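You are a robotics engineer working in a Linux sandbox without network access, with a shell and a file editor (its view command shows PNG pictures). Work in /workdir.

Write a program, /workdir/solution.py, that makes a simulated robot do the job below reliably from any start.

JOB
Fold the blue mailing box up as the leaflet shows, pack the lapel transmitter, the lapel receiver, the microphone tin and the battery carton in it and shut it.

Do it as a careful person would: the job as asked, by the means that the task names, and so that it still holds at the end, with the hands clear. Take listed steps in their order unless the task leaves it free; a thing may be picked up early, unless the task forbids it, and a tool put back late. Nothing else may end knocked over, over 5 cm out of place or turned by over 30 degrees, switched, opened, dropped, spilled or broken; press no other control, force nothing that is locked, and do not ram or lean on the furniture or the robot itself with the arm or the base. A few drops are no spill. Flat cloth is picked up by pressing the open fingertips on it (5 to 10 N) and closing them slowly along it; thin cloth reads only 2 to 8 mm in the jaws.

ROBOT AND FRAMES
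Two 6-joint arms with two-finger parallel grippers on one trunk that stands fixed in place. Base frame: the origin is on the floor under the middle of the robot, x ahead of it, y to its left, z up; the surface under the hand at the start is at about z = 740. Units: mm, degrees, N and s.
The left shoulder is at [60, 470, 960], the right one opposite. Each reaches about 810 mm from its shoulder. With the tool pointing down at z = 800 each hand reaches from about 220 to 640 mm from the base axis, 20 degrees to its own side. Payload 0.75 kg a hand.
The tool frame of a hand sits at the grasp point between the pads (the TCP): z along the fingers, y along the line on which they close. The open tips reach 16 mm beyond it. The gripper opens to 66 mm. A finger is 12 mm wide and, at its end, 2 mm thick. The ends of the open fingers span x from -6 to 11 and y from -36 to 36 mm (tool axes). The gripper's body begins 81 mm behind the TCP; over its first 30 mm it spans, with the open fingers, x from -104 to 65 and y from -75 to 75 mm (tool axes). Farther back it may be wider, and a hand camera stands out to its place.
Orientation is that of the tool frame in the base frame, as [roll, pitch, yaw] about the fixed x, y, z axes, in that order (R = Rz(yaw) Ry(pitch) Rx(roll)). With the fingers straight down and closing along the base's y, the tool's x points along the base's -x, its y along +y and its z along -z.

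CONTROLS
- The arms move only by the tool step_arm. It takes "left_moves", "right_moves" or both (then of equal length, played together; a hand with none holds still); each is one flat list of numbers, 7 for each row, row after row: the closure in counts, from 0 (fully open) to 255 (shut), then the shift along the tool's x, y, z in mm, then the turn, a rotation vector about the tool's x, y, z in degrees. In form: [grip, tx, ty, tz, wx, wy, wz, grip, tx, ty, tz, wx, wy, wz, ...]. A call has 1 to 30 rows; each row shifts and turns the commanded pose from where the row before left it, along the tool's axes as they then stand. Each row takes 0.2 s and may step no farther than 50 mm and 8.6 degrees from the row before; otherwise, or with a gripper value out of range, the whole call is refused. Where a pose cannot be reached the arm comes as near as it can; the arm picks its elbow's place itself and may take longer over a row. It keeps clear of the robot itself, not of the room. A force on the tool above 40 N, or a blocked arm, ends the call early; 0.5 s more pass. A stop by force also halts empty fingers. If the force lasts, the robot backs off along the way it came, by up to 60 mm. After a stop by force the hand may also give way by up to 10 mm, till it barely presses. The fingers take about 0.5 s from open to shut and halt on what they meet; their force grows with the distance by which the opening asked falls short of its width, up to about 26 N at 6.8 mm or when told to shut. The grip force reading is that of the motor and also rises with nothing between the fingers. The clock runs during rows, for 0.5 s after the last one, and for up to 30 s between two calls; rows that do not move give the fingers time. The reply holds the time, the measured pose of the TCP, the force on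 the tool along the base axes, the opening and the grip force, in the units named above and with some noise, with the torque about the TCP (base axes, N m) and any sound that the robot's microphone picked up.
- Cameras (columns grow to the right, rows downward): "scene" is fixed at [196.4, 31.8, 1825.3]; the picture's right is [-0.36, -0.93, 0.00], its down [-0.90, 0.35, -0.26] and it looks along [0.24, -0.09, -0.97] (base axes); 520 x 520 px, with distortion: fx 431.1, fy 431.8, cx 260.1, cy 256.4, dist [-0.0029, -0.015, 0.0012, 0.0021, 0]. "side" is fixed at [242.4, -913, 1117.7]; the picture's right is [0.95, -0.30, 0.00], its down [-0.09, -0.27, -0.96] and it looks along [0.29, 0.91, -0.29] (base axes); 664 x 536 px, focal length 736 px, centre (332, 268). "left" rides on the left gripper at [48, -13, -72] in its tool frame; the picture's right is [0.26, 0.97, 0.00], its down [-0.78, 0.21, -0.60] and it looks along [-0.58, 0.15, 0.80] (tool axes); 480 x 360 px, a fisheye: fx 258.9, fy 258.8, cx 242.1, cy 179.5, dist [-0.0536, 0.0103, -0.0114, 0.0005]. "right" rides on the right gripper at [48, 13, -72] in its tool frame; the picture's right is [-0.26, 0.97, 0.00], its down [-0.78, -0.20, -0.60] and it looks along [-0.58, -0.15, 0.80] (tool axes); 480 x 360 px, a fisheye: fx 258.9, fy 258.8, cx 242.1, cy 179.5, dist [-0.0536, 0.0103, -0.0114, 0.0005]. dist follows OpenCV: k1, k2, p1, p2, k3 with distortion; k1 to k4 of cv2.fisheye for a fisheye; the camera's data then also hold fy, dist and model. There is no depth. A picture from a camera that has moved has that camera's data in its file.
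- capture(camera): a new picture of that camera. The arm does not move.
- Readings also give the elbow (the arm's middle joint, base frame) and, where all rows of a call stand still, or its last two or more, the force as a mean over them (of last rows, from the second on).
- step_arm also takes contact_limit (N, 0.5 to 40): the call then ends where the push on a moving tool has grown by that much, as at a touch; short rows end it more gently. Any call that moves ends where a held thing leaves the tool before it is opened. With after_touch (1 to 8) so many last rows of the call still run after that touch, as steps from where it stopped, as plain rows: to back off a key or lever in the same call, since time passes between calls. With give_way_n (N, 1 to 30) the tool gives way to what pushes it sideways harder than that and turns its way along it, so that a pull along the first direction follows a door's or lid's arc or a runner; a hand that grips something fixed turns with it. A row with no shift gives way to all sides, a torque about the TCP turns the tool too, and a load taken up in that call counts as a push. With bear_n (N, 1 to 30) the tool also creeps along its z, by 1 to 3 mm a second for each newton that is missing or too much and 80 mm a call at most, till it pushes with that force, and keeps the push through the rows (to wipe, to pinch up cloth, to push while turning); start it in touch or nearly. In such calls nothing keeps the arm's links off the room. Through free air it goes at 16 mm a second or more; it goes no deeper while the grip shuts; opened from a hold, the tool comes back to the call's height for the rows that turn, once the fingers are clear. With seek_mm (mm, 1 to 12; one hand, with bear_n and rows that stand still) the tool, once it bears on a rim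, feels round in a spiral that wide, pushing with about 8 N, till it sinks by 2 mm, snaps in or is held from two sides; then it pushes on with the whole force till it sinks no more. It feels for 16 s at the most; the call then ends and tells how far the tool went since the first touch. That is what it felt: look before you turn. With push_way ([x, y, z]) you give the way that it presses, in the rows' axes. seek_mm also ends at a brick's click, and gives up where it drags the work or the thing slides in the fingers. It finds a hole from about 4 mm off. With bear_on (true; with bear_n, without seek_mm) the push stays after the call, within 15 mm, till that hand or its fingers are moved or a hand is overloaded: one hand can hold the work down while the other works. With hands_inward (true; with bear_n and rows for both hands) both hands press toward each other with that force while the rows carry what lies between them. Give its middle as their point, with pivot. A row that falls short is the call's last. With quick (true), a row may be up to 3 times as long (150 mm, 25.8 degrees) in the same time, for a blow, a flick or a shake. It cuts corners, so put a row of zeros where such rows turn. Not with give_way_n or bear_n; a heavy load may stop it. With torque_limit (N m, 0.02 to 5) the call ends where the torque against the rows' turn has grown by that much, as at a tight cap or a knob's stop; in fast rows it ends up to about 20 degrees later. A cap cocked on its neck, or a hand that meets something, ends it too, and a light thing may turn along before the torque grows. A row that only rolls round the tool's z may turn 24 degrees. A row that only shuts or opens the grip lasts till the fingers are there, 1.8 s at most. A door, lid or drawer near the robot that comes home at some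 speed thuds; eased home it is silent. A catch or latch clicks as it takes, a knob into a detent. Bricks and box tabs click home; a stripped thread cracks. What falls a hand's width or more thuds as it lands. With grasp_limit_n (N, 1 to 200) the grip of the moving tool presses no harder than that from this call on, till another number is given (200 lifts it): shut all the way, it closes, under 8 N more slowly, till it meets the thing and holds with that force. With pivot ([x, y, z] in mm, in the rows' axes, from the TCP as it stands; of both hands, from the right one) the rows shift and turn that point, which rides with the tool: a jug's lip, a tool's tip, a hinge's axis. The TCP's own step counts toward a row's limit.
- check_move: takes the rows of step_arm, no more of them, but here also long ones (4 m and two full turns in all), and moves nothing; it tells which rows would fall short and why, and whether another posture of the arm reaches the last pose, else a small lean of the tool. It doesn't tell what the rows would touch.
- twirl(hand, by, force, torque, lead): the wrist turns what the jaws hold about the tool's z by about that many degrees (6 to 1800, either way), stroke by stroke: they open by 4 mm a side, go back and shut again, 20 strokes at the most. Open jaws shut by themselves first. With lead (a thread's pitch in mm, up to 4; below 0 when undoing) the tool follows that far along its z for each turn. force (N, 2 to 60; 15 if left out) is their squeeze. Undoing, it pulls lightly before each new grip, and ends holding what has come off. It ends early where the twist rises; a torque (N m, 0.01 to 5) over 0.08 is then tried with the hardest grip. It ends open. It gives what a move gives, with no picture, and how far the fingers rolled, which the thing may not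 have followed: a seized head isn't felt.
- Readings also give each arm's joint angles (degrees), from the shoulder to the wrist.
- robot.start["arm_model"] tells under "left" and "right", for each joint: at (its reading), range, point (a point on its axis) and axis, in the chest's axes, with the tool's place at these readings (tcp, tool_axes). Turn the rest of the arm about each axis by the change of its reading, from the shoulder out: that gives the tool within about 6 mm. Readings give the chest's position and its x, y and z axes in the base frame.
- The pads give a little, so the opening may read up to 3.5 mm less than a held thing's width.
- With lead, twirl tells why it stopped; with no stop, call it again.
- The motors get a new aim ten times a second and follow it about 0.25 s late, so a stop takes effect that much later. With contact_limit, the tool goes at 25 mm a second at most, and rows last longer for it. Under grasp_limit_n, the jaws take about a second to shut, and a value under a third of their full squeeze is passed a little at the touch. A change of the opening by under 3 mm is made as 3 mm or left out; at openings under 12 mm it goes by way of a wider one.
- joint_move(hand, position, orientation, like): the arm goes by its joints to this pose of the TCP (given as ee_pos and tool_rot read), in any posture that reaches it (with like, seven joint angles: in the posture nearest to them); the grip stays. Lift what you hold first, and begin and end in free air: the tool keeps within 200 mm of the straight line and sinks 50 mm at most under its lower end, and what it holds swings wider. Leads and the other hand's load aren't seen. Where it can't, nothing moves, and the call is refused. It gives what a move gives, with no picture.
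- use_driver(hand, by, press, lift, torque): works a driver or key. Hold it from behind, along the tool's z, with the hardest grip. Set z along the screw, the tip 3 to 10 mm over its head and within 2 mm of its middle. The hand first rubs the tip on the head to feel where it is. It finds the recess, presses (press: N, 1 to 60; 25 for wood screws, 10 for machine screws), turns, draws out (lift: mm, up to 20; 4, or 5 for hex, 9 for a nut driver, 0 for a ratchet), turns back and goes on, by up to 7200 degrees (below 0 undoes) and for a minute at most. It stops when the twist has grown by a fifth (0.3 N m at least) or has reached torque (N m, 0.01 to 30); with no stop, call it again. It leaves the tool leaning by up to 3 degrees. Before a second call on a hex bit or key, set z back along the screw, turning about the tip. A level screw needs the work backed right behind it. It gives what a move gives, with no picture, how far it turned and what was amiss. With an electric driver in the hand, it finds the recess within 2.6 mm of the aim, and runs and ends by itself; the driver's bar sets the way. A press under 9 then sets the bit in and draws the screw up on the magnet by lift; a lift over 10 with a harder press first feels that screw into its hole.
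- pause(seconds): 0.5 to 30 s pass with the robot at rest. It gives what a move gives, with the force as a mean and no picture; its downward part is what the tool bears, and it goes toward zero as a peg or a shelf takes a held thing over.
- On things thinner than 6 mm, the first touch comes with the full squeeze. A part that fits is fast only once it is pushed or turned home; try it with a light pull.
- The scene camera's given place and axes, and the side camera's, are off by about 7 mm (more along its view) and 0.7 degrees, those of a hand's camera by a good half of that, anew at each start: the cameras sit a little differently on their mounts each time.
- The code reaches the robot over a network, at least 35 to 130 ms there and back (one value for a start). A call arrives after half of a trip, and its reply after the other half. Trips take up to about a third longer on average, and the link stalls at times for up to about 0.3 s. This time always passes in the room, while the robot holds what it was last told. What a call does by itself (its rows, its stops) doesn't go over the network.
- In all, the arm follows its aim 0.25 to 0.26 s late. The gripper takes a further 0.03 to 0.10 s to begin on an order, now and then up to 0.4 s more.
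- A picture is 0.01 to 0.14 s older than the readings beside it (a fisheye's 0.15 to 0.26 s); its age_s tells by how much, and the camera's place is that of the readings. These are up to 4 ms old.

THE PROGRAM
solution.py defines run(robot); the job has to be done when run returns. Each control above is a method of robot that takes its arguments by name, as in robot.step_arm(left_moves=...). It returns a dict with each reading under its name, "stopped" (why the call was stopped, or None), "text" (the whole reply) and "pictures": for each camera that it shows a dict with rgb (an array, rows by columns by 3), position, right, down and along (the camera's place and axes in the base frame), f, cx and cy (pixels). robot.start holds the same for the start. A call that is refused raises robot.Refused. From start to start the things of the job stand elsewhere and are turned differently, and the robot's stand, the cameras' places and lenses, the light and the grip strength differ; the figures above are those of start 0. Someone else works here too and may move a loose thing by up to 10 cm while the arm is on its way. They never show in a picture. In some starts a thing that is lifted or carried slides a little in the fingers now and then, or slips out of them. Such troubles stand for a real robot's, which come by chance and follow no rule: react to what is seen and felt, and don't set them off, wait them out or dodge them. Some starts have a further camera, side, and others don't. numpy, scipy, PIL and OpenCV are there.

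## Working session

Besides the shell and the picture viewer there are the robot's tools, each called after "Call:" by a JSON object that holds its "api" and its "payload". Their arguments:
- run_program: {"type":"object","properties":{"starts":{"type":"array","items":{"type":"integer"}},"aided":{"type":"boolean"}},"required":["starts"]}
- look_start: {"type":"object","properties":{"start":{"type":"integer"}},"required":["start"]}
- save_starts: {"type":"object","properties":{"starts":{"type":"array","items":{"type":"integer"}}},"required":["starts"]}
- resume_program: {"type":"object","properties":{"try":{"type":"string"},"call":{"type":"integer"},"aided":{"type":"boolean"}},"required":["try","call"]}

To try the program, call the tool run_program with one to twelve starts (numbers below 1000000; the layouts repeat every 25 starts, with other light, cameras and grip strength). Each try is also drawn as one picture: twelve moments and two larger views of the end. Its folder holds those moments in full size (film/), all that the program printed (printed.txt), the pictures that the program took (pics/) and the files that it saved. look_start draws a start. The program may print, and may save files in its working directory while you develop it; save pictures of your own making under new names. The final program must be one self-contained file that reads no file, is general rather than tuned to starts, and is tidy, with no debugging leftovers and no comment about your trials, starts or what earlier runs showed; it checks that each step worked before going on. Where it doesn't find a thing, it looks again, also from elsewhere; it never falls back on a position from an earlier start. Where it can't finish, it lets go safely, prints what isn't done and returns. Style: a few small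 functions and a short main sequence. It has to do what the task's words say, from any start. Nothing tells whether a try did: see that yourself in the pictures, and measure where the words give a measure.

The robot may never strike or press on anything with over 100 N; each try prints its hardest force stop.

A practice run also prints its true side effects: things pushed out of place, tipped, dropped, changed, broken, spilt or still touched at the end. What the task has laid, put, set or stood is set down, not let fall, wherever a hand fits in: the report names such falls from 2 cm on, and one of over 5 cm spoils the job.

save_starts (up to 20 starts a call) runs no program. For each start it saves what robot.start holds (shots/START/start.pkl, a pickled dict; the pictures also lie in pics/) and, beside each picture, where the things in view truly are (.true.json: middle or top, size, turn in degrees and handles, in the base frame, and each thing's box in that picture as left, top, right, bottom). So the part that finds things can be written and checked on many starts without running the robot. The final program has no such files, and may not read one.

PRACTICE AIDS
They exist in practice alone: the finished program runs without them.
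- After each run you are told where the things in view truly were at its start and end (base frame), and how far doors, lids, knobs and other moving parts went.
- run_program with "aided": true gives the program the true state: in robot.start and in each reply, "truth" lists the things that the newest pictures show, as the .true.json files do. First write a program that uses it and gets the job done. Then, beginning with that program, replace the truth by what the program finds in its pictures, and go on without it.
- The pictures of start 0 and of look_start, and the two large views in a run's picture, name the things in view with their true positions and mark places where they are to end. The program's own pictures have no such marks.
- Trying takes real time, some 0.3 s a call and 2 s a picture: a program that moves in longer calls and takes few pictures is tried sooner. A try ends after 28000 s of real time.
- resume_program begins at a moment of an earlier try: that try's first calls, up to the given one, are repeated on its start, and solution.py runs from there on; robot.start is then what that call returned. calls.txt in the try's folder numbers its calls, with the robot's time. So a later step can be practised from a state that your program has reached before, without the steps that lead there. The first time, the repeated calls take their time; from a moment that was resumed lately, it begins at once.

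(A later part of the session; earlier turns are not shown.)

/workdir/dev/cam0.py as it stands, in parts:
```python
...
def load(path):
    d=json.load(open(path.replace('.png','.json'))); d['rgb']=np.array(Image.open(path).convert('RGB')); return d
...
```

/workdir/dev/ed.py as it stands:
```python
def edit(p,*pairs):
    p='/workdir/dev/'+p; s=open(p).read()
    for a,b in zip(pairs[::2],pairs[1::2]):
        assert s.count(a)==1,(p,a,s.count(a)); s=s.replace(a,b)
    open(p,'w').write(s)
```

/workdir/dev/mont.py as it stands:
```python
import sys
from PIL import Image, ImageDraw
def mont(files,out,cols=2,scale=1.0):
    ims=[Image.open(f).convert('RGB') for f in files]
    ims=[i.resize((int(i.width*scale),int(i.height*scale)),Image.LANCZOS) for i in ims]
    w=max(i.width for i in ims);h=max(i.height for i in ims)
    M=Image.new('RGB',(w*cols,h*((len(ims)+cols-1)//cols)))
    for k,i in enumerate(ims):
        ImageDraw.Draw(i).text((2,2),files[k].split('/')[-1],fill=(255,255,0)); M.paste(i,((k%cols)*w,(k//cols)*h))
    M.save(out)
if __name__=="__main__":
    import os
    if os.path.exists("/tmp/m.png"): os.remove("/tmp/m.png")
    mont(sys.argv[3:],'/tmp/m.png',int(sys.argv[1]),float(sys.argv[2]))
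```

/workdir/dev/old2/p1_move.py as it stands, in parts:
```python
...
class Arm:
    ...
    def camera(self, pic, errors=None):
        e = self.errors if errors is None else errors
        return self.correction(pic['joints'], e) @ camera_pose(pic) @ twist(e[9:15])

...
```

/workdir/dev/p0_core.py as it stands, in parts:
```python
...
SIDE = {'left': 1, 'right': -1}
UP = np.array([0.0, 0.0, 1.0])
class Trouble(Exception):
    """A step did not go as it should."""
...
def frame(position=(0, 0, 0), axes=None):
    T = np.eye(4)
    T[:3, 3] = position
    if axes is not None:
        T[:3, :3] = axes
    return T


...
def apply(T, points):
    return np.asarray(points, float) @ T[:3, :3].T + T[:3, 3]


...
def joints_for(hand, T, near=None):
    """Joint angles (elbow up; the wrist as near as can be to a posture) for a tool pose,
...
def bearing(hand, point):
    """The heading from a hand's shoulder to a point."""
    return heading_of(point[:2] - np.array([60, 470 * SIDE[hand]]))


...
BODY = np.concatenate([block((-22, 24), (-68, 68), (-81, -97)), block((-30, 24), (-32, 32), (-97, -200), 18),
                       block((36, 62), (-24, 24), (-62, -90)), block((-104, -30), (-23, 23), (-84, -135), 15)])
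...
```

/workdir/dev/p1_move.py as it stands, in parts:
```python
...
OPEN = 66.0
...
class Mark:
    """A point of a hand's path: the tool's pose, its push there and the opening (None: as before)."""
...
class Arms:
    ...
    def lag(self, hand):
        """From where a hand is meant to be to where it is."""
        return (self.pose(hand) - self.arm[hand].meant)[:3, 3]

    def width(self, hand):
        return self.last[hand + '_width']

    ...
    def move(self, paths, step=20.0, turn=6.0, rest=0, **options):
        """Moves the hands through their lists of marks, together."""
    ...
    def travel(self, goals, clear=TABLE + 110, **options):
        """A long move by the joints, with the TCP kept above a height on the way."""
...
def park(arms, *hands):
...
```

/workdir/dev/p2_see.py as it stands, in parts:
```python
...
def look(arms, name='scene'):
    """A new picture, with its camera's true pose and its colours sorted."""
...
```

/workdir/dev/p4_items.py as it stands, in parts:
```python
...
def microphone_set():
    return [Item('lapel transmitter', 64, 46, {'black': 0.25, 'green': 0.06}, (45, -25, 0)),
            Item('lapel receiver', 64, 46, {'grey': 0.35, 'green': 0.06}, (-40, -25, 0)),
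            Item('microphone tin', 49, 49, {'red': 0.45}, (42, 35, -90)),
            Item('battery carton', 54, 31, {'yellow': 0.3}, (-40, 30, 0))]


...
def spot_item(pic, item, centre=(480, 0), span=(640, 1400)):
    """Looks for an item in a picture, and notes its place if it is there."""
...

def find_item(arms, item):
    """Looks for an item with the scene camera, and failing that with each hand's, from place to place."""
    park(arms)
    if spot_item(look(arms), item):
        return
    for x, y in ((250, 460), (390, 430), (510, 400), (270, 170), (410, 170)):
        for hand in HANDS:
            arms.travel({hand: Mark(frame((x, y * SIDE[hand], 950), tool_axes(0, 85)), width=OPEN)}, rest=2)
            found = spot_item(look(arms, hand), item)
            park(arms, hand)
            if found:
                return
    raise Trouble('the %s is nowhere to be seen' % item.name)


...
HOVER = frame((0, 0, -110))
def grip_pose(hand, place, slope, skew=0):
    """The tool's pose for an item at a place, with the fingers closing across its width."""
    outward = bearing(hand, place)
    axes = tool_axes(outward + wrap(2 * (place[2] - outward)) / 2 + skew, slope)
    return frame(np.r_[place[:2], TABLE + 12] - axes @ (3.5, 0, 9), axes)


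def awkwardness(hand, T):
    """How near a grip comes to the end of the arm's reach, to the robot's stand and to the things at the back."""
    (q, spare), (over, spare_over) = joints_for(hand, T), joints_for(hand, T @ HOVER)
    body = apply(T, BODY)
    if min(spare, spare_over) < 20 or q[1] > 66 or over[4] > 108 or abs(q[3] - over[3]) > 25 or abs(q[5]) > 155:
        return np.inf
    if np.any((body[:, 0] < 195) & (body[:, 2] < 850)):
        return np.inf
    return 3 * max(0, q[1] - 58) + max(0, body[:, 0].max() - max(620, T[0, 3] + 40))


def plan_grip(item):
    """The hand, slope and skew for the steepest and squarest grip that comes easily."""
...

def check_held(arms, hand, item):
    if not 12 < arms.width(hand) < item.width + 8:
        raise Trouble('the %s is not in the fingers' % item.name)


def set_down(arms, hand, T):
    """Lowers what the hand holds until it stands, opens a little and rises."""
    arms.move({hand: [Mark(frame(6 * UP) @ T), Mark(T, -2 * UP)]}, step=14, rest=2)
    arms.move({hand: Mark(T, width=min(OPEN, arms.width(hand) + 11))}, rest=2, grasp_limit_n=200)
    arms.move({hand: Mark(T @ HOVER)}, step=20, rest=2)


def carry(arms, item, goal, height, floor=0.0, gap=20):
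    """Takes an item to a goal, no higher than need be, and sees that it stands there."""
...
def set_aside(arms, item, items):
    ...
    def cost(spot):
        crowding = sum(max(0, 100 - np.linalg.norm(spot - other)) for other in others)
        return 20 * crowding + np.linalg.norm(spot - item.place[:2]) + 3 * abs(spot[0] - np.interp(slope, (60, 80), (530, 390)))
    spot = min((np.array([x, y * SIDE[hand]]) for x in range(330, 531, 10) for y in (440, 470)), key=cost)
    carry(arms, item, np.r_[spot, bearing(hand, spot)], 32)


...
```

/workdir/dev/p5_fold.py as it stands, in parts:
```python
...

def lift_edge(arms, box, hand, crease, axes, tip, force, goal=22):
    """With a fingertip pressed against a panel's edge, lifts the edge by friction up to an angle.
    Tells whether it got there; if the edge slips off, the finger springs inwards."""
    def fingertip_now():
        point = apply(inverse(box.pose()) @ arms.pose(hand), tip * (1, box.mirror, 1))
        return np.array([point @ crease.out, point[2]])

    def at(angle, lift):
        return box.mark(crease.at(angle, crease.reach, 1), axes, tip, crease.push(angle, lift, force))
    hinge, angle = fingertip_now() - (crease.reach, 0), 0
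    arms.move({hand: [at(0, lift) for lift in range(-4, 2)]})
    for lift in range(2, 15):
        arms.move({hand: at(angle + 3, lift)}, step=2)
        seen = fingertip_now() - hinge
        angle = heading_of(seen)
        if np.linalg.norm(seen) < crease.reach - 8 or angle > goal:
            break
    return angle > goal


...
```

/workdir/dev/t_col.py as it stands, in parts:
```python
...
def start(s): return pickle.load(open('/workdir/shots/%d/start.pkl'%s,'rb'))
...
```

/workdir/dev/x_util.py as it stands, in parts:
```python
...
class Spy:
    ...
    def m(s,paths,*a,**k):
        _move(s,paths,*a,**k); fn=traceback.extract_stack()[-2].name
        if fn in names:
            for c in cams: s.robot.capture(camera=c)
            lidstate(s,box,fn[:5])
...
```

```bash
cd /workdir; cat runs/091_start14/log.txt | cut -c1-250; python3 - <<'E'
import json
for l in open('runs/091_start14/forces.txt'):
    d=json.loads(l)
    if 60<=d[0]<=90: print(d[0],d[1],d[3][2],d[3][4])
E
sed -n 62,68p runs/091_start14/calls.txt | cut -c1-700; cat dev/fl.py; ls runs/091_start14/pics | tail -30
```

```text
> 0 find_blank
< ok 3s d0 [468.0, 45.0] -178.0 
> 6 survey
  calib [ 0.2  0.1  0.4 -1.5 -2.3 -0.1 -5.9  1.9 -0.2] [ 0.3  0.1 -0.4 -0.1 -1.2 -3.1 -2.7  1.8 -2.7] place err [ 0.6  4.1 -0.1]
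< ok 28s d0 [468.0, 45.0] -178.0 
> 34 clear_away lapel transmitter
< ok 11s d0 [468.0, 45.0] -178.0 
> 47 clear_away lapel receiver
< ok 12s d0 [467.0, 46.0] -178.0 
> 59 clear_away microphone tin
!! call 63 {'left hand out of reach, approached as far as the arm can': "row 2 (row 2: the arm can't take that pose from  None
TROUBLE 63 Trouble('a pose was out of reach') [467.0, 46.0] -178.0 
!! call 64 {'left hand out of reach, approached as far as the arm can': "row 4 (row 4: the arm can't take that pose from  None
!! call 65 {'left hand out of reach, approached as far as the arm can': "row 4 (row 4: the arm can't take that pose from  None
!! call 66 {'left hand out of reach, approached as far as the arm can': "row 4 (row 4: the arm can't take that pose from  None
> 68 clear_away microphone tin
!! call 75 {'left hand out of reach, approached as far as the arm can': "row 1 (row 1: the arm can't take that pose from  None
TROUBLE 75 Trouble('a pose was out of reach') [467.0, 46.0] -178.0 
> 81 clear_away microphone tin
!! call 85 {'left hand out of reach, approached as far as the arm can': "row 2 (row 2: the arm can't take that pose from  None
TROUBLE 85 Trouble('a pose was out of reach') [467.0, 46.0] -178.0 
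!! call 86 {'left hand out of reach, approached as far as the arm can': "row 4 (row 4: the arm can't take that pose from  None
!! call 87 {'left hand out of reach, approached as far as the arm can': "row 4 (row 4: the arm can't take that pose from  None
!! call 88 {'left hand out of reach, approached as far as the arm can': "row 5 (row 5: the arm can't take that pose from  None
61 ['carry', 'hover_over', '_tm'] [12.3, 18.2, 0.0, 120.7, 1.1, 2.8, 0.5] [-2.1, -0.7, 0.8]
63 ['set_aside', 'carry', '_tm'] [12.5, 22.6, 0.0, 117.4, -21.6, 1.1, 23.1] [-56.0, 9.9, 69.0]
64 ['_run_code', 'retreat', '_tm'] [12.9, 22.7, 0.0, 117.3, -23.7, 1.1, 25.2] [-0.3, -3.1, -40.0]
65 ['_run_code', 'retreat', '_tm'] [12.9, 22.7, 0.0, 117.7, -24.1, 1.1, 25.7] [-2.6, 0.7, -42.0]
66 ['_run_code', 'retreat', '_tm'] [13.0, 22.3, 0.0, 117.9, -24.0, 0.7, 25.6] [-0.2, -1.8, -39.3]
67 ['_run_code', 'retreat', '_tm'] [13.1, 22.3, 0.0, 118.0, -23.7, 0.7, 25.4] [-0.1, -0.4, 0.1]
68 ['retreat', 'park', '_tm'] [13.1, 22.3, 0.0, 118.0, -23.7, 0.8, 25.4] [-0.2, -0.5, 0.4]
69 ['find_item', 'park', '_tm'] [3.2, -28.0, 0.0, 137.7, 1.7, 72.1, 3.1] [-2.5, -0.2, -0.4]
71 ['find_item', 'park', '_tm'] [3.2, -28.0, 0.0, 137.7, 1.4, 72.2, 3.7] [-2.5, 0.6, -0.3]
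73 ['carry', 'hover_over', '_tm'] [12.3, 18.3, 0.0, 120.4, -3.2, 3.1, 4.9] [-1.3, -0.8, 0.6]
75 ['set_aside', 'carry', '_tm'] [12.8, 20.0, 0.0, 118.9, 9.1, 1.8, -7.2] [-60.5, 11.0, 82.0]
76 ['_run_code', 'retreat', '_tm'] [12.6, 16.8, 0.0, 117.8, 8.1, 6.0, -6.6] [1.4, -0.8, -3.4]
77 ['retreat', 'park', '_tm'] [2.3, -26.3, 0.0, 137.7, 2.2, 71.1, 2.2] [0.9, 1.1, -6.3]
79 ['retreat', 'park', '_tm'] [2.5, -27.6, 0.0, 137.8, 2.0, 71.9, 3.5] [-2.2, 1.3, -2.0]
80 ['_run_code', 'retreat', '_tm'] [2.5, -27.6, 0.0, 137.8, 2.0, 71.9, 3.5] [-2.4, 1.3, -2.1]
81 ['retreat', 'park', '_tm'] [2.5, -27.6, 0.0, 137.8, 1.9, 72.0, 3.6] [-2.6, 1.3, -2.1]
83 ['carry', 'hover_over', '_tm'] [12.4, 18.2, 0.0, 120.6, -1.4, 2.8, 3.1] [-1.7, -1.4, 0.7]
85 ['set_aside', 'carry', '_tm'] [12.5, 22.7, 0.0, 117.3, -24.7, 1.3, 26.3] [-55.7, 10.7, 68.5]
86 ['_run_code', 'retreat', '_tm'] [12.5, 22.8, 0.0, 117.2, -26.5, 1.2, 28.2] [0.4, -0.4, -40.5]
87 ['_run_code', 'retreat', '_tm'] [12.5, 22.8, 0.0, 117.4, -25.9, 0.6, 27.4] [-0.1, -1.4, -40.4]
88 ['_run_code', 'retreat', '_tm'] [12.4, 20.2, 0.0, 117.3, -30.9, 0.7, 32.3] [5.7, -0.5, -17.6]
89 ['_run_code', 'retreat', '_tm'] [12.4, 20.2, 0.0, 117.3, -31.0, 0.6, 32.5] [0.5, -0.0, 0.6]
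90 ['retreat', 'park', '_tm'] [12.4, 20.1, 0.0, 117.1, -31.5, 0.8, 33.1] [1.2, 0.4, 1.8]
62 115.7 s capture
63 117.0 s step_arm
64 118.3 s step_arm
65 119.7 s step_arm
66 121.2 s step_arm
67 122.5 s step_arm
68 125.1 s step_arm
import sys,json,numpy as np
np.set_printoptions(precision=0,suppress=True,linewidth=200)
run=sys.argv[1]; lo=int(sys.argv[2]); hi=int(sys.argv[3]); thr=float(sys.argv[4]) if len(sys.argv)>4 else 0
f=lambda v:'['+' '.join('%d'%round(x) for x in np.ravel(v))+']'
for l in open('/workdir/runs/%s/forces.txt'%run):
    c,fn,mv,L,R=json.loads(l)
    if not lo<=c<=hi: continue
    s=''
    for n,m,a in zip('LR',mv,(L,R)):
        F=np.linalg.norm(a[0])
        if F>=thr and (m or np.any(a[1])): s+=' %s%s F%s p%s e%s w%d'%(n,'*' if m else ' ',f(a[0]),f(a[1]),f(a[4]),a[3])+(' q'+f(np.delete(a[2],2)) if F>22 else '')
    if s: print(c,fn[-1],s)
037_right.json
037_right.png
039_right.json
039_right.png
042_scene.json
042_scene.png
044_scene.json
044_scene.png
046_right.json
046_right.png
057_right.json
057_right.png
059_scene.json
059_scene.png
061_right.json
061_right.png
072_right.json
072_right.png
074_scene.json
074_scene.png
076_left.json
076_left.png
088_scene.json
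088_scene.png
090_left.json
090_left.png
099_scene.json
099_scene.png
101_left.json
101_left.png
```

```bash
cd /workdir; grep -n "pack" -A14 runs/091_start16/log.txt | cut -c1-200 | head -70; python3 dev/fl.py 091_start16 440 480; ls runs/091_start16/pics | grep png | tail -24 | tr '\n' ' '; sed -n 1,200p dev/t_dry.py | head -80
```

```text
45:> 443 pack lapel transmitter
46-  spot scene transmitter 0.71 [ 480. -460.   12.] err [-2.  3.  5.]
47-  spot right transmitter 0.60 [ 482. -461.    9.] err [0. 2. 2.]
48-  spot right transmitter 0.73 [450.2 -15.9  -3. ] err [ 2.2  2.1 -1. ]
49-  placed off [-3.  5.]
50-< ok 10s d0 [406.0, 6.0] 179.0 Fw=90 inw=90 LBear=88 LFear=90 Lwing=89 Lside=90 flap=59 RBear=86 RFear=90 Rwing=88 Rside=90 wtop=89
51:> 456 pack lapel receiver
52-  spot scene receiver 0.65 [446. -15.  -3.] err [-8.  3.  0.]
53-  spot right receiver 0.67 [482. -19.  78.] err [28. -1. 81.]
54-  spot right receiver 0.64 [453.   9.   9.] err [-1. 27. 12.]
55-  spot right receiver 0.67 [481. -20.  78.] err [27. -2. 81.]
56-TROUBLE 464 Trouble('the lapel receiver is not where it was seen') [406.0, 6.0] 179.0 Fw=90 inw=90 LBear=88 LFear=90 Lwing=89 Lside=90 flap=59 RBear=86 RFear=90 Rwing=88 Rside=90 wtop=89
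57:> 468 pack lapel receiver
58-  spot scene receiver 0.65 [446. -15.  -3.] err [-8.  3.  0.]
59-  spot right receiver 0.67 [482. -19.  78.] err [28. -1. 81.]
60-  spot right receiver 0.47 NOT FOUND  
61-TROUBLE 474 Trouble('the lapel receiver is not where it was seen') [406.0, 6.0] 179.0 Fw=90 inw=90 LBear=88 LFear=90 Lwing=89 Lside=90 flap=59 RBear=86 RFear=90 Rwing=88 Rside=90 wtop=89
62:> 478 pack lapel receiver
63-  spot scene receiver 0.64 [446. -15.  -3.] err [-8.  3.  0.]
64-  spot right receiver 0.67 [482. -20.  78.] err [28. -2. 81.]
65-  spot right receiver 0.47 NOT FOUND  
66-TROUBLE 484 Trouble('the lapel receiver is not where it was seen') [406.0, 6.0] 179.0 Fw=90 inw=90 LBear=88 LFear=90 Lwing=89 Lside=90 flap=59 RBear=86 RFear=90 Rwing=88 Rside=90 wtop=89
440 _tm  L* F[-5 8 6] p[-1 -6 -8] e[-7 -5 0] w0 R* F[-5 -1 6] p[5 -3 -8] e[2 -6 0] w0
441 _tm  L* F[1 0 -5] p[0 0 0] e[1 1 1] w0 R* F[0 0 -5] p[0 0 0] e[-1 0 0] w0
442 _tm  L* F[5 -1 1] p[0 0 0] e[-2 0 -1] w0 R* F[4 1 1] p[0 0 0] e[-2 0 0] w0
446 _tm  R* F[-7 1 0] p[0 0 0] e[-2 0 0] w65
448 _tm  R* F[-6 -1 4] p[0 0 0] e[0 0 2] w65
449 _tm  R* F[-2 1 2] p[0 0 0] e[2 1 2] w45
450 _tm  R* F[-10 -13 -2] p[0 0 0] e[-4 2 -3] w45
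451 _tm  R* F[-2 -3 10] p[0 0 -2] e[-4 2 3] w45
452 _tm  R* F[-1 -2 -4] p[0 0 0] e[-4 2 2] w56
453 _tm  R* F[2 1 -4] p[0 0 0] e[-1 1 -1] w56
454 _tm  R* F[2 2 -3] p[0 0 0] e[0 2 4] w65
456 _tm  R* F[6 2 2] p[0 0 0] e[-1 0 -1] w65
459 _tm  R* F[-6 -11 0] p[0 0 0] e[-2 0 0] w65
461 _tm  R* F[11 9 -2] p[0 0 0] e[1 -1 0] w65
463 _tm  R* F[-6 -11 0] p[0 0 0] e[-2 1 0] w65
465 _tm  R* F[1 0 -5] p[0 0 0] e[-1 1 -1] w65
466 _tm  R* F[5 1 0] p[0 0 0] e[-2 1 -1] w65
467 _tm  L* F[5 0 3] p[0 0 0] e[-3 1 -1] w0
468 _tm  L* F[-4 1 -1] p[0 0 0] e[-2 0 -1] w0
471 _tm  R* F[-6 -11 1] p[0 0 0] e[-2 1 0] w65
473 _tm  R* F[9 9 -1] p[0 0 0] e[0 0 0] w65
475 _tm  R* F[1 2 -4] p[0 0 0] e[0 -2 -1] w65
476 _tm  R* F[6 1 0] p[0 0 0] e[-2 1 -1] w65
477 _tm  L* F[-2 2 0] p[0 0 0] e[0 -1 0] w0
478 _tm  L* F[-1 -1 0] p[0 0 0] e[0 -1 0] w0
445_scene.png 455_scene.png 462_scene.png 463_scene.png 468_scene.png 473_scene.png 478_scene.png 479_scene.png 480_scene.png 482_right.png 490_right.png 492_scene.png 493_scene.png 495_right.png 497_right.png 499_right.png 504_scene.png 505_scene.png 507_right.png 509_right.png 514_scene.png 515_scene.png 517_right.png 519_right.png # dry run: reach and clearances of all paths for the saved layouts
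import sys,glob,os,pickle,json
os.chdir('/tmp'); exec(''.join(open(f).read() for f in sorted(glob.glob('/workdir/dev/p[0-9]*.py'))))
from scipy.spatial import cKDTree
REC=[];STEPS=[]
def things(s):
    t={}
    for f in glob.glob('/workdir/shots/%d/pics/*.true.json'%s): t.update({x['name']:x for x in json.load(open(f))['things']})
    return t
class Fake(Arms):
    def __init__(s,n):
        st=pickle.load(open('/workdir/shots/%d/start.pkl'%n,'rb')); s.last=st; s.arm={h:Arm(h,st) for h in HANDS}; s.clicks=0
        for h in HANDS:
            def spy(T,push,a=s.arm[h],f=s.arm[h].order_for):
                o=f(T,push); REC.append((a.hand,T,a.posture,a.width,o)); return o
            s.arm[h].order_for=spy
    def send(s,orders,**o):
        s.last=dict(s.last,stopped=None)
        for h in orders: s.arm[h].told=orders[h][-1][0]
        per={h:[r for r in REC if r[0]==h] for h in HANDS}; REC.clear()
        for i in range(max(len(p) for p in per.values())):
            STEPS.append({h:(per[h][min(i,len(per[h])-1)][1:] if per[h] else (s.arm[h].meant,s.arm[h].posture,s.arm[h].width,s.arm[h].told)) for h in HANDS})
    def find_aim(s,h): s.arm[h].lost=False
    def wait(s,t): pass
    def width(s,h): return s.arm[h].width or 31
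    def pose(s,h): return s.arm[h].meant
def locate(a,box,states=({},)): box.folds={**states[0],**box.folds}; return True
def look(*a): return True
def still_covered(*a): return 0
def calibrate(*a): pass
def spot_item(pic,it,goal=None,*a):
    if goal is not None: it.place=np.array(goal,float)
    return True
def report(tag,always=os.environ.get('V')):
    if not STEPS: return
    hh=1e9; bad=False; out=''
    for S in STEPS[::2]:
        if np.linalg.norm(S['left'][0][:3,3]-S['right'][0][:3,3])>420: continue
        P={h:apply(S[h][0],hand_points(S[h][2]))[::2] for h in HANDS}; Bl={h:arm_balls(h,S[h][1]) for h in HANDS}
        L,R=cKDTree(P['left']),cKDTree(P['right']); hh=min(hh,L.query(P['right'])[0].min(),L.query(Bl['right'])[0].min()-35,R.query(Bl['left'])[0].min()-35)
    for h in HANDS:
        Q=np.array([S[h][1] for S in STEPS]); sp=min(joints_for(h,S[h][3])[1] for S in STEPS)
        p=np.concatenate([apply(S[h][0],BODY) for S in STEPS]); mid=np.abs(p[:,1])<300
        plate=np.hypot(np.maximum(p[:,0]-178,0),np.maximum(p[:,2]-833,0)).min(); leaf=((610-p[mid,0])*0.8+(p[mid,2]-740)*0.6).min() if mid.any() else 999
        jump=np.abs(np.diff(Q,axis=0)).max() if len(Q)>1 else 0
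        b=sp<12 or Q[:,1].max()>66 or np.abs(Q[:,3]).max()>160 or Q[:,4].max()>112 or Q[:,4].min()<-100 or np.abs(Q[:,5]).max()>165 or jump>25 or plate<12 or leaf<-25 or p[:,2].min()<760 or Q[:,2].max()>168
        if b or always: out+='\n   %-5s spare %3d q2max %3d q3max %3d q4 %4d..%4d q5 %4d..%4d q6 %4d..%4d jump %3d | body z %3d plate %3d leaflet %3d'%(h,sp,Q[:,1].max(),Q[:,2].max(),Q[:,3].min(),Q[:,3].max(),Q[:,4].min(),Q[:,4].max(),Q[:,5].min(),Q[:,5].max(),jump,p[:,2].min()-740,plate,leaf)
    if out or hh<12 or os.environ.get('V'): print(tag,'hands %d'%min(hh,999),out)
    STEPS.clear()
first,last=map(int,sys.argv[1].split(':'))
for s in map(int,sys.argv[2:]):
    t=things(s); b=t['blue mailing box']; A=Fake(s); A.surveys=[]; park(A); report('%d park'%s)
    m=1 if abs(b['yaw'])<90 else -1; box=Box((*b['centre'][:2],wrap(2*b['yaw'])/2),m); items=microphone_set()
    for it in items:
        x=t[it.name] if it.name in t else dict(centre=[400,450*(1 if it.width<40 or it.round else -1)],yaw=90); it.place=np.r_[x['centre'][:2],x['yaw']+90]
        if it.round: it.place[2]=bearing('left',it.place)
    for st in plan(box,items)[first:last]:
        try: st[1](A,*st[2:])
        except Trouble as e: print(s,'TROUBLE',e)
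        report('%d %s %s'%(s,st[1].__name__,[getattr(x,'name',x) for x in st[2:] if not isinstance(x,(Box,list))]))
```

```bash
cd /workdir/runs/091_start16/pics; python3 - <<'E'
import cv2,numpy as np
def crop(f,s=3):
    im=cv2.imread(f); return cv2.resize(im[120:300,100:420],None,fx=1.5,fy=1.5,interpolation=cv2.INTER_CUBIC)
def pad(im): 
    o=np.zeros((360,480,3),np.uint8); h,w=im.shape[:2]; o[:min(h,360),:min(w,480)]=im[:360,:480]; return o
ims=[pad(cv2.resize(cv2.imread('479_scene.png'),(360,360))),cv2.imread('482_right.png'),cv2.imread('490_right.png'),pad(cv2.resize(cv2.imread('492_scene.png'),(360,360))),cv2.imread('495_right.png'),cv2.imread('497_right.png')]
cv2.imwrite('/tmp/m.png',np.vstack([np.hstack(ims[:3]),np.hstack(ims[3:])]))
E
grep -n "clear_away" -A6 ../log.txt | cut -c1-200 | head -40
```

```text
6:> 34 clear_away lapel transmitter
7-< ok 12s d0 [479.0, 66.0] 164.0 
8:> 47 clear_away lapel receiver
9-  spot right receiver 0.67 [ 507. -468.   93.] err [ 16.   5. -89.]
10-< ok 11s d0 [479.0, 66.0] 164.0 
11:> 59 clear_away microphone tin
12-< ok 10s d0 [479.0, 66.0] 164.0 
13:> 71 clear_away battery carton
14-< ok 10s d0 [479.0, 66.0] 164.0 
15-> 83 survey_work_place
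16-  calib [ 0.6  0.1 -0.1 -2.8  0.4  2.5 -1.7  0.7 -2.2] [ 0.4 -0.1  0.2 -1.   1.1  3.5  6.6  3.7 -0.9] place err [-0.2  4.7  0. ]
17-< ok 40s d2 [400.0, 78.0] 176.0 
18-> 122 raise_side 1
19-< ok 43s d2 L8 [393.0, 78.0] 178.0 LFear=-37
```

View /tmp/m.png

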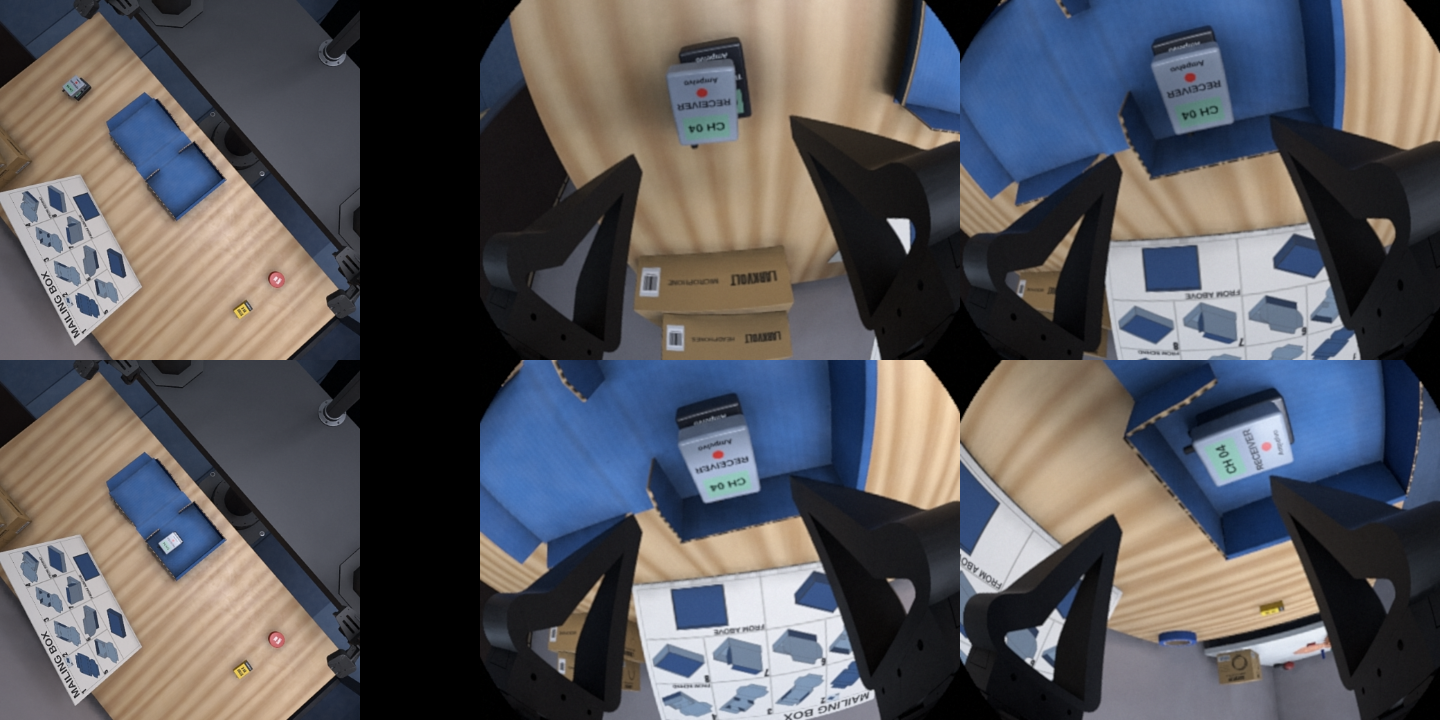

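```bash
cd /workdir/runs/091_start16; python3 - <<'E'
import pickle,numpy as np
for c in (34,47,59,71):
    d,b,pl,n=pickle.load(open('c%d.pkl'%c,'rb')); print(c,pl)
E
python3 ../../dev/fl.py 091_start16 34 60; ls pics | grep png | sed -n 18,32p | tr '\n' ' '
```

```text
34 [None, None, None, None]
47 [array([ 393., -440.,    9.]), None, None, None]
59 [array([ 393., -440.,    9.]), array([ 507., -468.,   93.]), None, None]
71 [array([ 393., -440.,    9.]), array([ 507., -468.,   93.]), array([386.        , 440.        ,  -5.25780917]), None]
35 _tm  L* F[-5 -1 -2] p[0 0 0] e[-1 0 -1] w65 R* F[5 3 2] p[0 0 0] e[-1 0 0] w65
37 _tm  R* F[-10 -1 0] p[0 0 0] e[-1 0 0] w65
39 _tm  R* F[-6 -1 3] p[0 0 0] e[-3 1 -1] w65
40 _tm  R* F[-6 -1 3] p[0 0 0] e[-2 1 -1] w45
41 _tm  R* F[6 -1 -5] p[0 0 0] e[-1 2 0] w45
42 _tm  R* F[0 -1 7] p[0 0 -2] e[0 1 1] w45
43 _tm  R* F[1 0 -3] p[0 0 0] e[-1 1 0] w56
44 _tm  R* F[1 -1 -5] p[0 0 0] e[0 1 1] w56
45 _tm  R* F[3 -1 -4] p[0 0 0] e[1 1 2] w65
47 _tm  R* F[4 1 2] p[0 0 0] e[-1 0 -1] w65
49 _tm  R* F[-5 -3 0] p[0 0 0] e[-1 0 1] w65
51 _tm  R* F[-5 -1 3] p[0 0 0] e[0 0 2] w65
52 _tm  R* F[-3 0 2] p[0 0 0] e[2 0 2] w45
53 _tm  R* F[-8 1 1] p[0 0 0] e[-1 -1 0] w45
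54 _tm  R* F[-6 0 22] p[0 0 -2] e[7 -2 14] w45 q[-1 28 110 1 28 -4]
55 _tm  R* F[0 -1 10] p[0 0 0] e[7 -3 14] w56
56 _tm  R* F[0 0 -5] p[0 0 0] e[0 -3 0] w56
57 _tm  R* F[2 -1 -4] p[0 0 0] e[0 -3 1] w65
59 _tm  R* F[6 0 1] p[0 0 0] e[-2 1 -1] w65
039_right.png 042_scene.png 044_scene.png 047_right.png 057_right.png 060_scene.png 062_right.png 073_right.png 075_scene.png 077_left.png 087_left.png 089_scene.png 091_left.png 101_left.png 103_scene.png 
```

```bash
cd /workdir/runs/091_start16/pics; python3 ../../../dev/mont.py 3 0.9 044_scene.png 057_right.png 060_scene.png 062_right.png 073_right.png 075_scene.png
```

```text
(no output)
```

View /tmp/m.png

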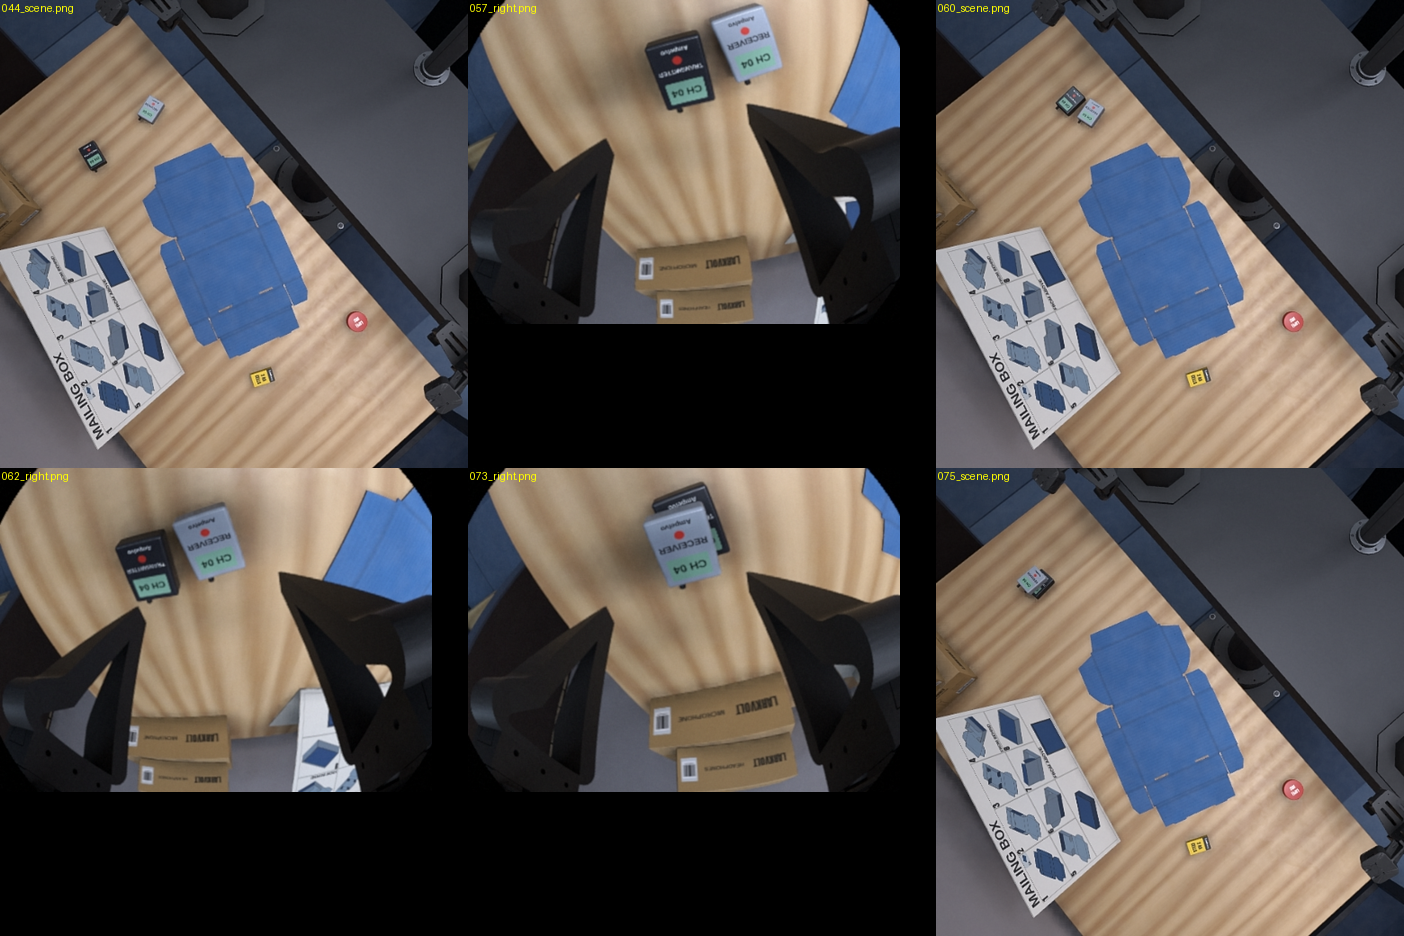

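```bash
cd /workdir; mkdir -p dev/old6; cp dev/p[0-9]*.py dev/old6/; cat > /tmp/cov.py <<'E'
import glob,json,os
os.chdir('/tmp'); exec(''.join(open(f).read() for f in sorted(glob.glob('/workdir/dev/p[0-9]*.py'))))
np.set_printoptions(precision=0,suppress=True,linewidth=200)
# things in all layouts
for s in range(25):
    t={}
    for f in glob.glob('/workdir/shots/%d/pics/*.true.json'%s): t.update({x['name']:x for x in json.load(open(f))['things']})
    out=[]
    for k,v in t.items():
        if k in ('lapel transmitter','lapel receiver','microphone tin','battery carton'): out.append('%s%s'%(k.split()[1][:2],[round(a) for a in v['centre'][:2]]))
    oth=[ '%s%s%s'%(k[:9],[round(a) for a in v.get('centre',v.get('top',[0,0,0]))],[round(a) for a in v.get('size',[])]) for k,v in t.items() if not k.startswith(('box','blue','lapel','microphone tin','battery'))]
    print(s,' '.join(sorted(out)),'|',' '.join(oth)[:170] if s<5 else '')
E
python3 /tmp/cov.py
```

```text
0 ca[714, 270] re[312, -278] ti[365, 353] tr[674, -376] | 
1 ca[274, 321] re[445, -467] ti[399, 285] tr[559, -528] | 
2 ca[424, 506] re[537, -336] ti[277, 434] tr[385, -352] | 
3 ca[354, 322] re[407, -406] ti[526, 289] tr[642, -336] | 
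4 ca[626, 308] re[617, -388] ti[431, 357] tr[582, -278] | 
5 ca[512, 439] re[628, -361] ti[562, 298] tr[473, -329] | 
6 ca[499, 367] re[442, -377] ti[329, 447] tr[248, -291] | 
7 ca[475, 491] re[544, -331] ti[694, 319] tr[374, -306] | 
8 ca[337, 468] re[345, -229] ti[387, 585] tr[445, -357] | 
9 ca[316, 447] re[541, -254] ti[664, 331] tr[373, -286] | 
10 ca[548, 304] re[383, -343] ti[565, 422] tr[514, -312] | 
11 ca[395, 462] re[280, -326] ti[252, 352] tr[425, -308] | 
12 ca[470, 432] re[473, -421] ti[313, 323] tr[385, -338] | 
13 ca[581, 460] re[399, -309] ti[367, 455] tr[563, -224] | 
14 ca[370, 361] re[513, -314] ti[589, 347] tr[453, -394] | 
15 ca[409, 385] re[412, -380] ti[267, 292] tr[522, -424] | 
16 ca[590, 309] re[376, -395] ti[324, 358] tr[566, -394] | 
17 ca[526, 282] re[433, -570] ti[521, 387] tr[555, -396] | 
18 ca[497, 513] re[270, -272] ti[294, 415] tr[564, -338] | 
19 ca[453, 354] re[438, -435] ti[329, 305] tr[620, -379] | 
20 ca[307, 420] re[306, -387] ti[625, 282] tr[469, -381] | 
21 ca[352, 304] re[383, -479] ti[646, 277] tr[543, -464] | 
22 ca[596, 369] re[377, -322] ti[400, 299] tr[605, -430] | 
23 ca[313, 298] re[291, -279] ti[354, 395] tr[560, -352] | 
24 ca[534, 273] re[406, -351] ti[652, 244] tr[496, -461] | 
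```

```bash
cd /workdir; cat > /tmp/e.py <<'E'
import sys; sys.path.insert(0,'/workdir/dev')
from ed import edit
edit('p4_items.py',
'''def find_item(arms, item):
    """Looks for an item with the scene camera, and failing that with each hand's, from place to place."""
    park(arms)
    if spot_item(look(arms), item):
        return
''','''def find_item(arms, item, items):
    """Looks for all items with the scene camera. If the one that is wanted
    isn't seen, looks for it with each hand's camera, from place to place."""
    park(arms)
    pic = look(arms)
    if item in [other for other in items if spot_item(pic, other)]:
        return
''',
'''    """How near a grip comes to the end of the arm's reach, to the robot's stand and to the things at the back."""
    (q, spare), (over, spare_over) = joints_for(hand, T), joints_for(hand, T @ HOVER)
    body = apply(T, BODY)
    if min(spare, spare_over) < 20 or q[1] > 66 or over[4] > 108 or abs(q[3] - over[3]) > 25 or abs(q[5]) > 155:
        return np.inf
    if np.any((body[:, 0] < 195) & (body[:, 2] < 850)):
        return np.inf
''','''    """How near a grip comes to the end of the arm's reach, to a straight or
    over-bent wrist, to the robot's stand and to the things at the back."""
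    (q, spare), (over, spare_over) = joints_for(hand, T), joints_for(hand, T @ HOVER)
    body = apply(T, BODY)
    if min(spare, spare_over) < 20 or q[1] > 66 or np.any((body[:, 0] < 195) & (body[:, 2] < 850)):
        return np.inf
    if min(q[4], over[4]) < 12 or over[4] > 108 or abs(q[3] - over[3]) > 25 or abs(q[5]) > 155:
        return np.inf
''',
'''def set_down(arms, hand, T):
    """Lowers what the hand holds until it stands, opens a little and rises."""
    arms.move({hand: [Mark(frame(6 * UP) @ T), Mark(T, -2 * UP)]}, step=14, rest=2)
    arms.move({hand: Mark(T, width=min(OPEN, arms.width(hand) + 11))}, rest=2, grasp_limit_n=200)
''','''def lower(arms, hand, T):
    """Lowers what the hand holds until it stands. Tells whether that is as low as it was meant to."""
    arms.move({hand: [Mark(frame(6 * UP) @ T), Mark(T, -2 * UP)]}, step=14, rest=2)
    return arms.lag(hand)[2] < 9


def leave(arms, hand, T):
    arms.move({hand: Mark(T, width=min(OPEN, arms.width(hand) + 11))}, rest=2, grasp_limit_n=200)
''',
'''        check_held(arms, hand, item)
    except Trouble:
        if arms.width(hand) > 12:
            arms.travel({hand: Mark(frame(height * UP) @ start)}, clear=start[2, 3] + height)
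            set_down(arms, hand, start)
        raise
    set_down(arms, hand, end)
''','''        check_held(arms, hand, item)
        if not lower(arms, hand, end):
            raise Trouble('something lies where the %s is to go' % item.name)
    except Trouble:
        if arms.width(hand) > 12:
            arms.travel({hand: Mark(frame(height * UP) @ start)}, clear=start[2, 3] + height)
            lower(arms, hand, start)
            leave(arms, hand, start)
        raise
    leave(arms, hand, end)
''',
'''        crowding = sum(max(0, 100 - np.linalg.norm(spot - other)) for other in others)
        return 20 * crowding + np.linalg.norm(spot - item.place[:2]) + 3 * abs(spot[0] - np.interp(slope, (60, 80), (530, 390)))
    spot = min((np.array([x, y * SIDE[hand]]) for x in range(330, 531, 10) for y in (440, 470)), key=cost)
    carry(arms, item, np.r_[spot, bearing(hand, spot)], 32)
''','''        crowding = sum(max(0, 100 - np.linalg.norm(spot[:2] - other)) for other in others)
        detour = np.linalg.norm(spot[:2] - item.place[:2]) + 3 * abs(spot[0] - np.interp(slope, (60, 80), (530, 390)))
        return 20 * crowding + detour + awkwardness(hand, grip_pose(hand, spot, slope))
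    spots = [np.array([x, y * SIDE[hand]]) for x in range(330, 561, 10) for y in (440, 470, 520)]
    carry(arms, item, min((np.r_[spot, bearing(hand, spot)] for spot in spots), key=cost), 32)
''',
'''    find_item(arms, item)
    if in_the_way''','''    find_item(arms, item, items)
    if in_the_way''',
'''    find_item(arms, item)
    locate''','''    find_item(arms, item, items)
    locate''')
edit('p5_fold.py','force, goal=22)','force, goal=24)')
E
python3 /tmp/e.py; cat > /tmp/cov.py <<'E'
import glob,json,os
os.chdir('/tmp'); exec(''.join(open(f).read() for f in sorted(glob.glob('/workdir/dev/p[0-9]*.py'))))
it=microphone_set()[0]
print('    '+' '.join('%5d'%y for y in range(0,701,50)))
for x in range(220,801,30):
    row=''
    for y in range(0,701,50):
        r=[]
        for h in (0,45,90,135):
            it.place=np.array([x,y,h+0.])
            try: r.append(str(plan_grip(it)[1]//10%10))
            except Trouble: r.append('.')
        row+='  '+''.join(r)
    print(x,row)
for slope in (50,60,70,80,90,100,110):
    print(slope,[ (x,round(min(999,awkwardness('left',grip_pose('left',np.r_[x,440,bearing('left',np.r_[x,440])],slope))))) for x in range(330,601,30)])
E
python3 /tmp/cov.py
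```

```text
        0    50   100   150   200   250   300   350   400   450   500   550   600   650   700
220   .5.5  .5.5  .5.5  .5..  .5..  .6..  .7..  ....  ....  ....  ....  ....  ....  ...6  ...6
250   0868  0868  0860  0860  0860  0860  0060  00.0  00.0  00.0  00.0  00.0  0060  0060  0068
280   8888  8888  8888  8888  8888  8888  8888  8889  9889  9889  9988  9988  8988  8888  8888
310   8888  8888  8888  8888  8888  8888  8888  8888  9888  9888  9888  9888  8888  8888  8888
340   8888  8888  8888  8888  8888  8888  8888  8888  8888  8888  8888  8888  8888  8888  8888
370   8888  8888  8888  8888  8888  8888  8888  8888  8888  8888  8888  8888  8888  8888  8888
400   8888  8888  8888  8888  8888  8888  8888  8888  8888  8888  8888  8888  8888  8888  8888
430   7888  8888  8888  8888  8888  8888  8888  8888  8888  8888  8888  8888  8888  8888  8888
460   7777  8888  8888  8888  8888  8888  8888  8888  8888  8888  8888  8888  8888  8888  8888
490   6767  7578  8888  8888  8888  8888  8888  8888  8888  8888  8888  8888  8888  8888  8888
520   5656  6567  8788  8888  8888  8888  8888  8888  8888  8888  8888  8888  8888  8888  8888
550   5555  6.66  7677  7788  7888  7888  7888  7888  7888  7888  7888  7888  7888  7888  7888
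580   .5.5  5.55  6566  6576  6686  6686  6686  6686  7686  7686  7686  6686  6686  6686  6686
610   ....  5..5  5.55  6565  6575  6685  6585  6585  6585  6585  6585  6585  6585  6585  6576
640   ....  ....  5..5  5.55  6555  6565  6675  6575  6585  6585  6585  6585  6575  6576  6565
670   ....  ....  ....  5..5  5..5  6555  6555  6565  6565  6565  6565  6565  6565  6555  5555
700   ....  ....  ....  ....  5..5  5..5  55.5  65.5  65.5  65.5  65.5  65.5  65.5  55.5  55..
730   ....  ....  ....  ....  ....  5..5  5..5  55.5  55.5  55.5  55.5  55.5  55.5  55..  ....
760   ....  ....  ....  ....  ....  ....  ....  ....  5...  5...  5...  5...  ....  ....  ....
790   ....  ....  ....  ....  ....  ....  ....  ....  ....  ....  ....  ....  ....  ....  ....
50 [(330, 999), (360, 999), (390, 999), (420, 999), (450, 999), (480, 999), (510, 999), (540, 999), (570, 999), (600, 999)]
60 [(330, 999), (360, 999), (390, 999), (420, 999), (450, 999), (480, 999), (510, 999), (540, 999), (570, 999), (600, 9)]
70 [(330, 999), (360, 999), (390, 999), (420, 999), (450, 999), (480, 0), (510, 0), (540, 0), (570, 20), (600, 30)]
80 [(330, 999), (360, 0), (390, 0), (420, 0), (450, 0), (480, 0), (510, 0), (540, 11), (570, 41), (600, 49)]
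90 [(330, 0), (360, 0), (390, 0), (420, 0), (450, 0), (480, 0), (510, 0), (540, 29), (570, 59), (600, 65)]
100 [(330, 0), (360, 0), (390, 0), (420, 0), (450, 0), (480, 0), (510, 22), (540, 52), (570, 82), (600, 999)]
110 [(330, 0), (360, 0), (390, 0), (420, 0), (450, 0), (480, 12), (510, 41), (540, 999), (570, 999), (600, 999)]
```

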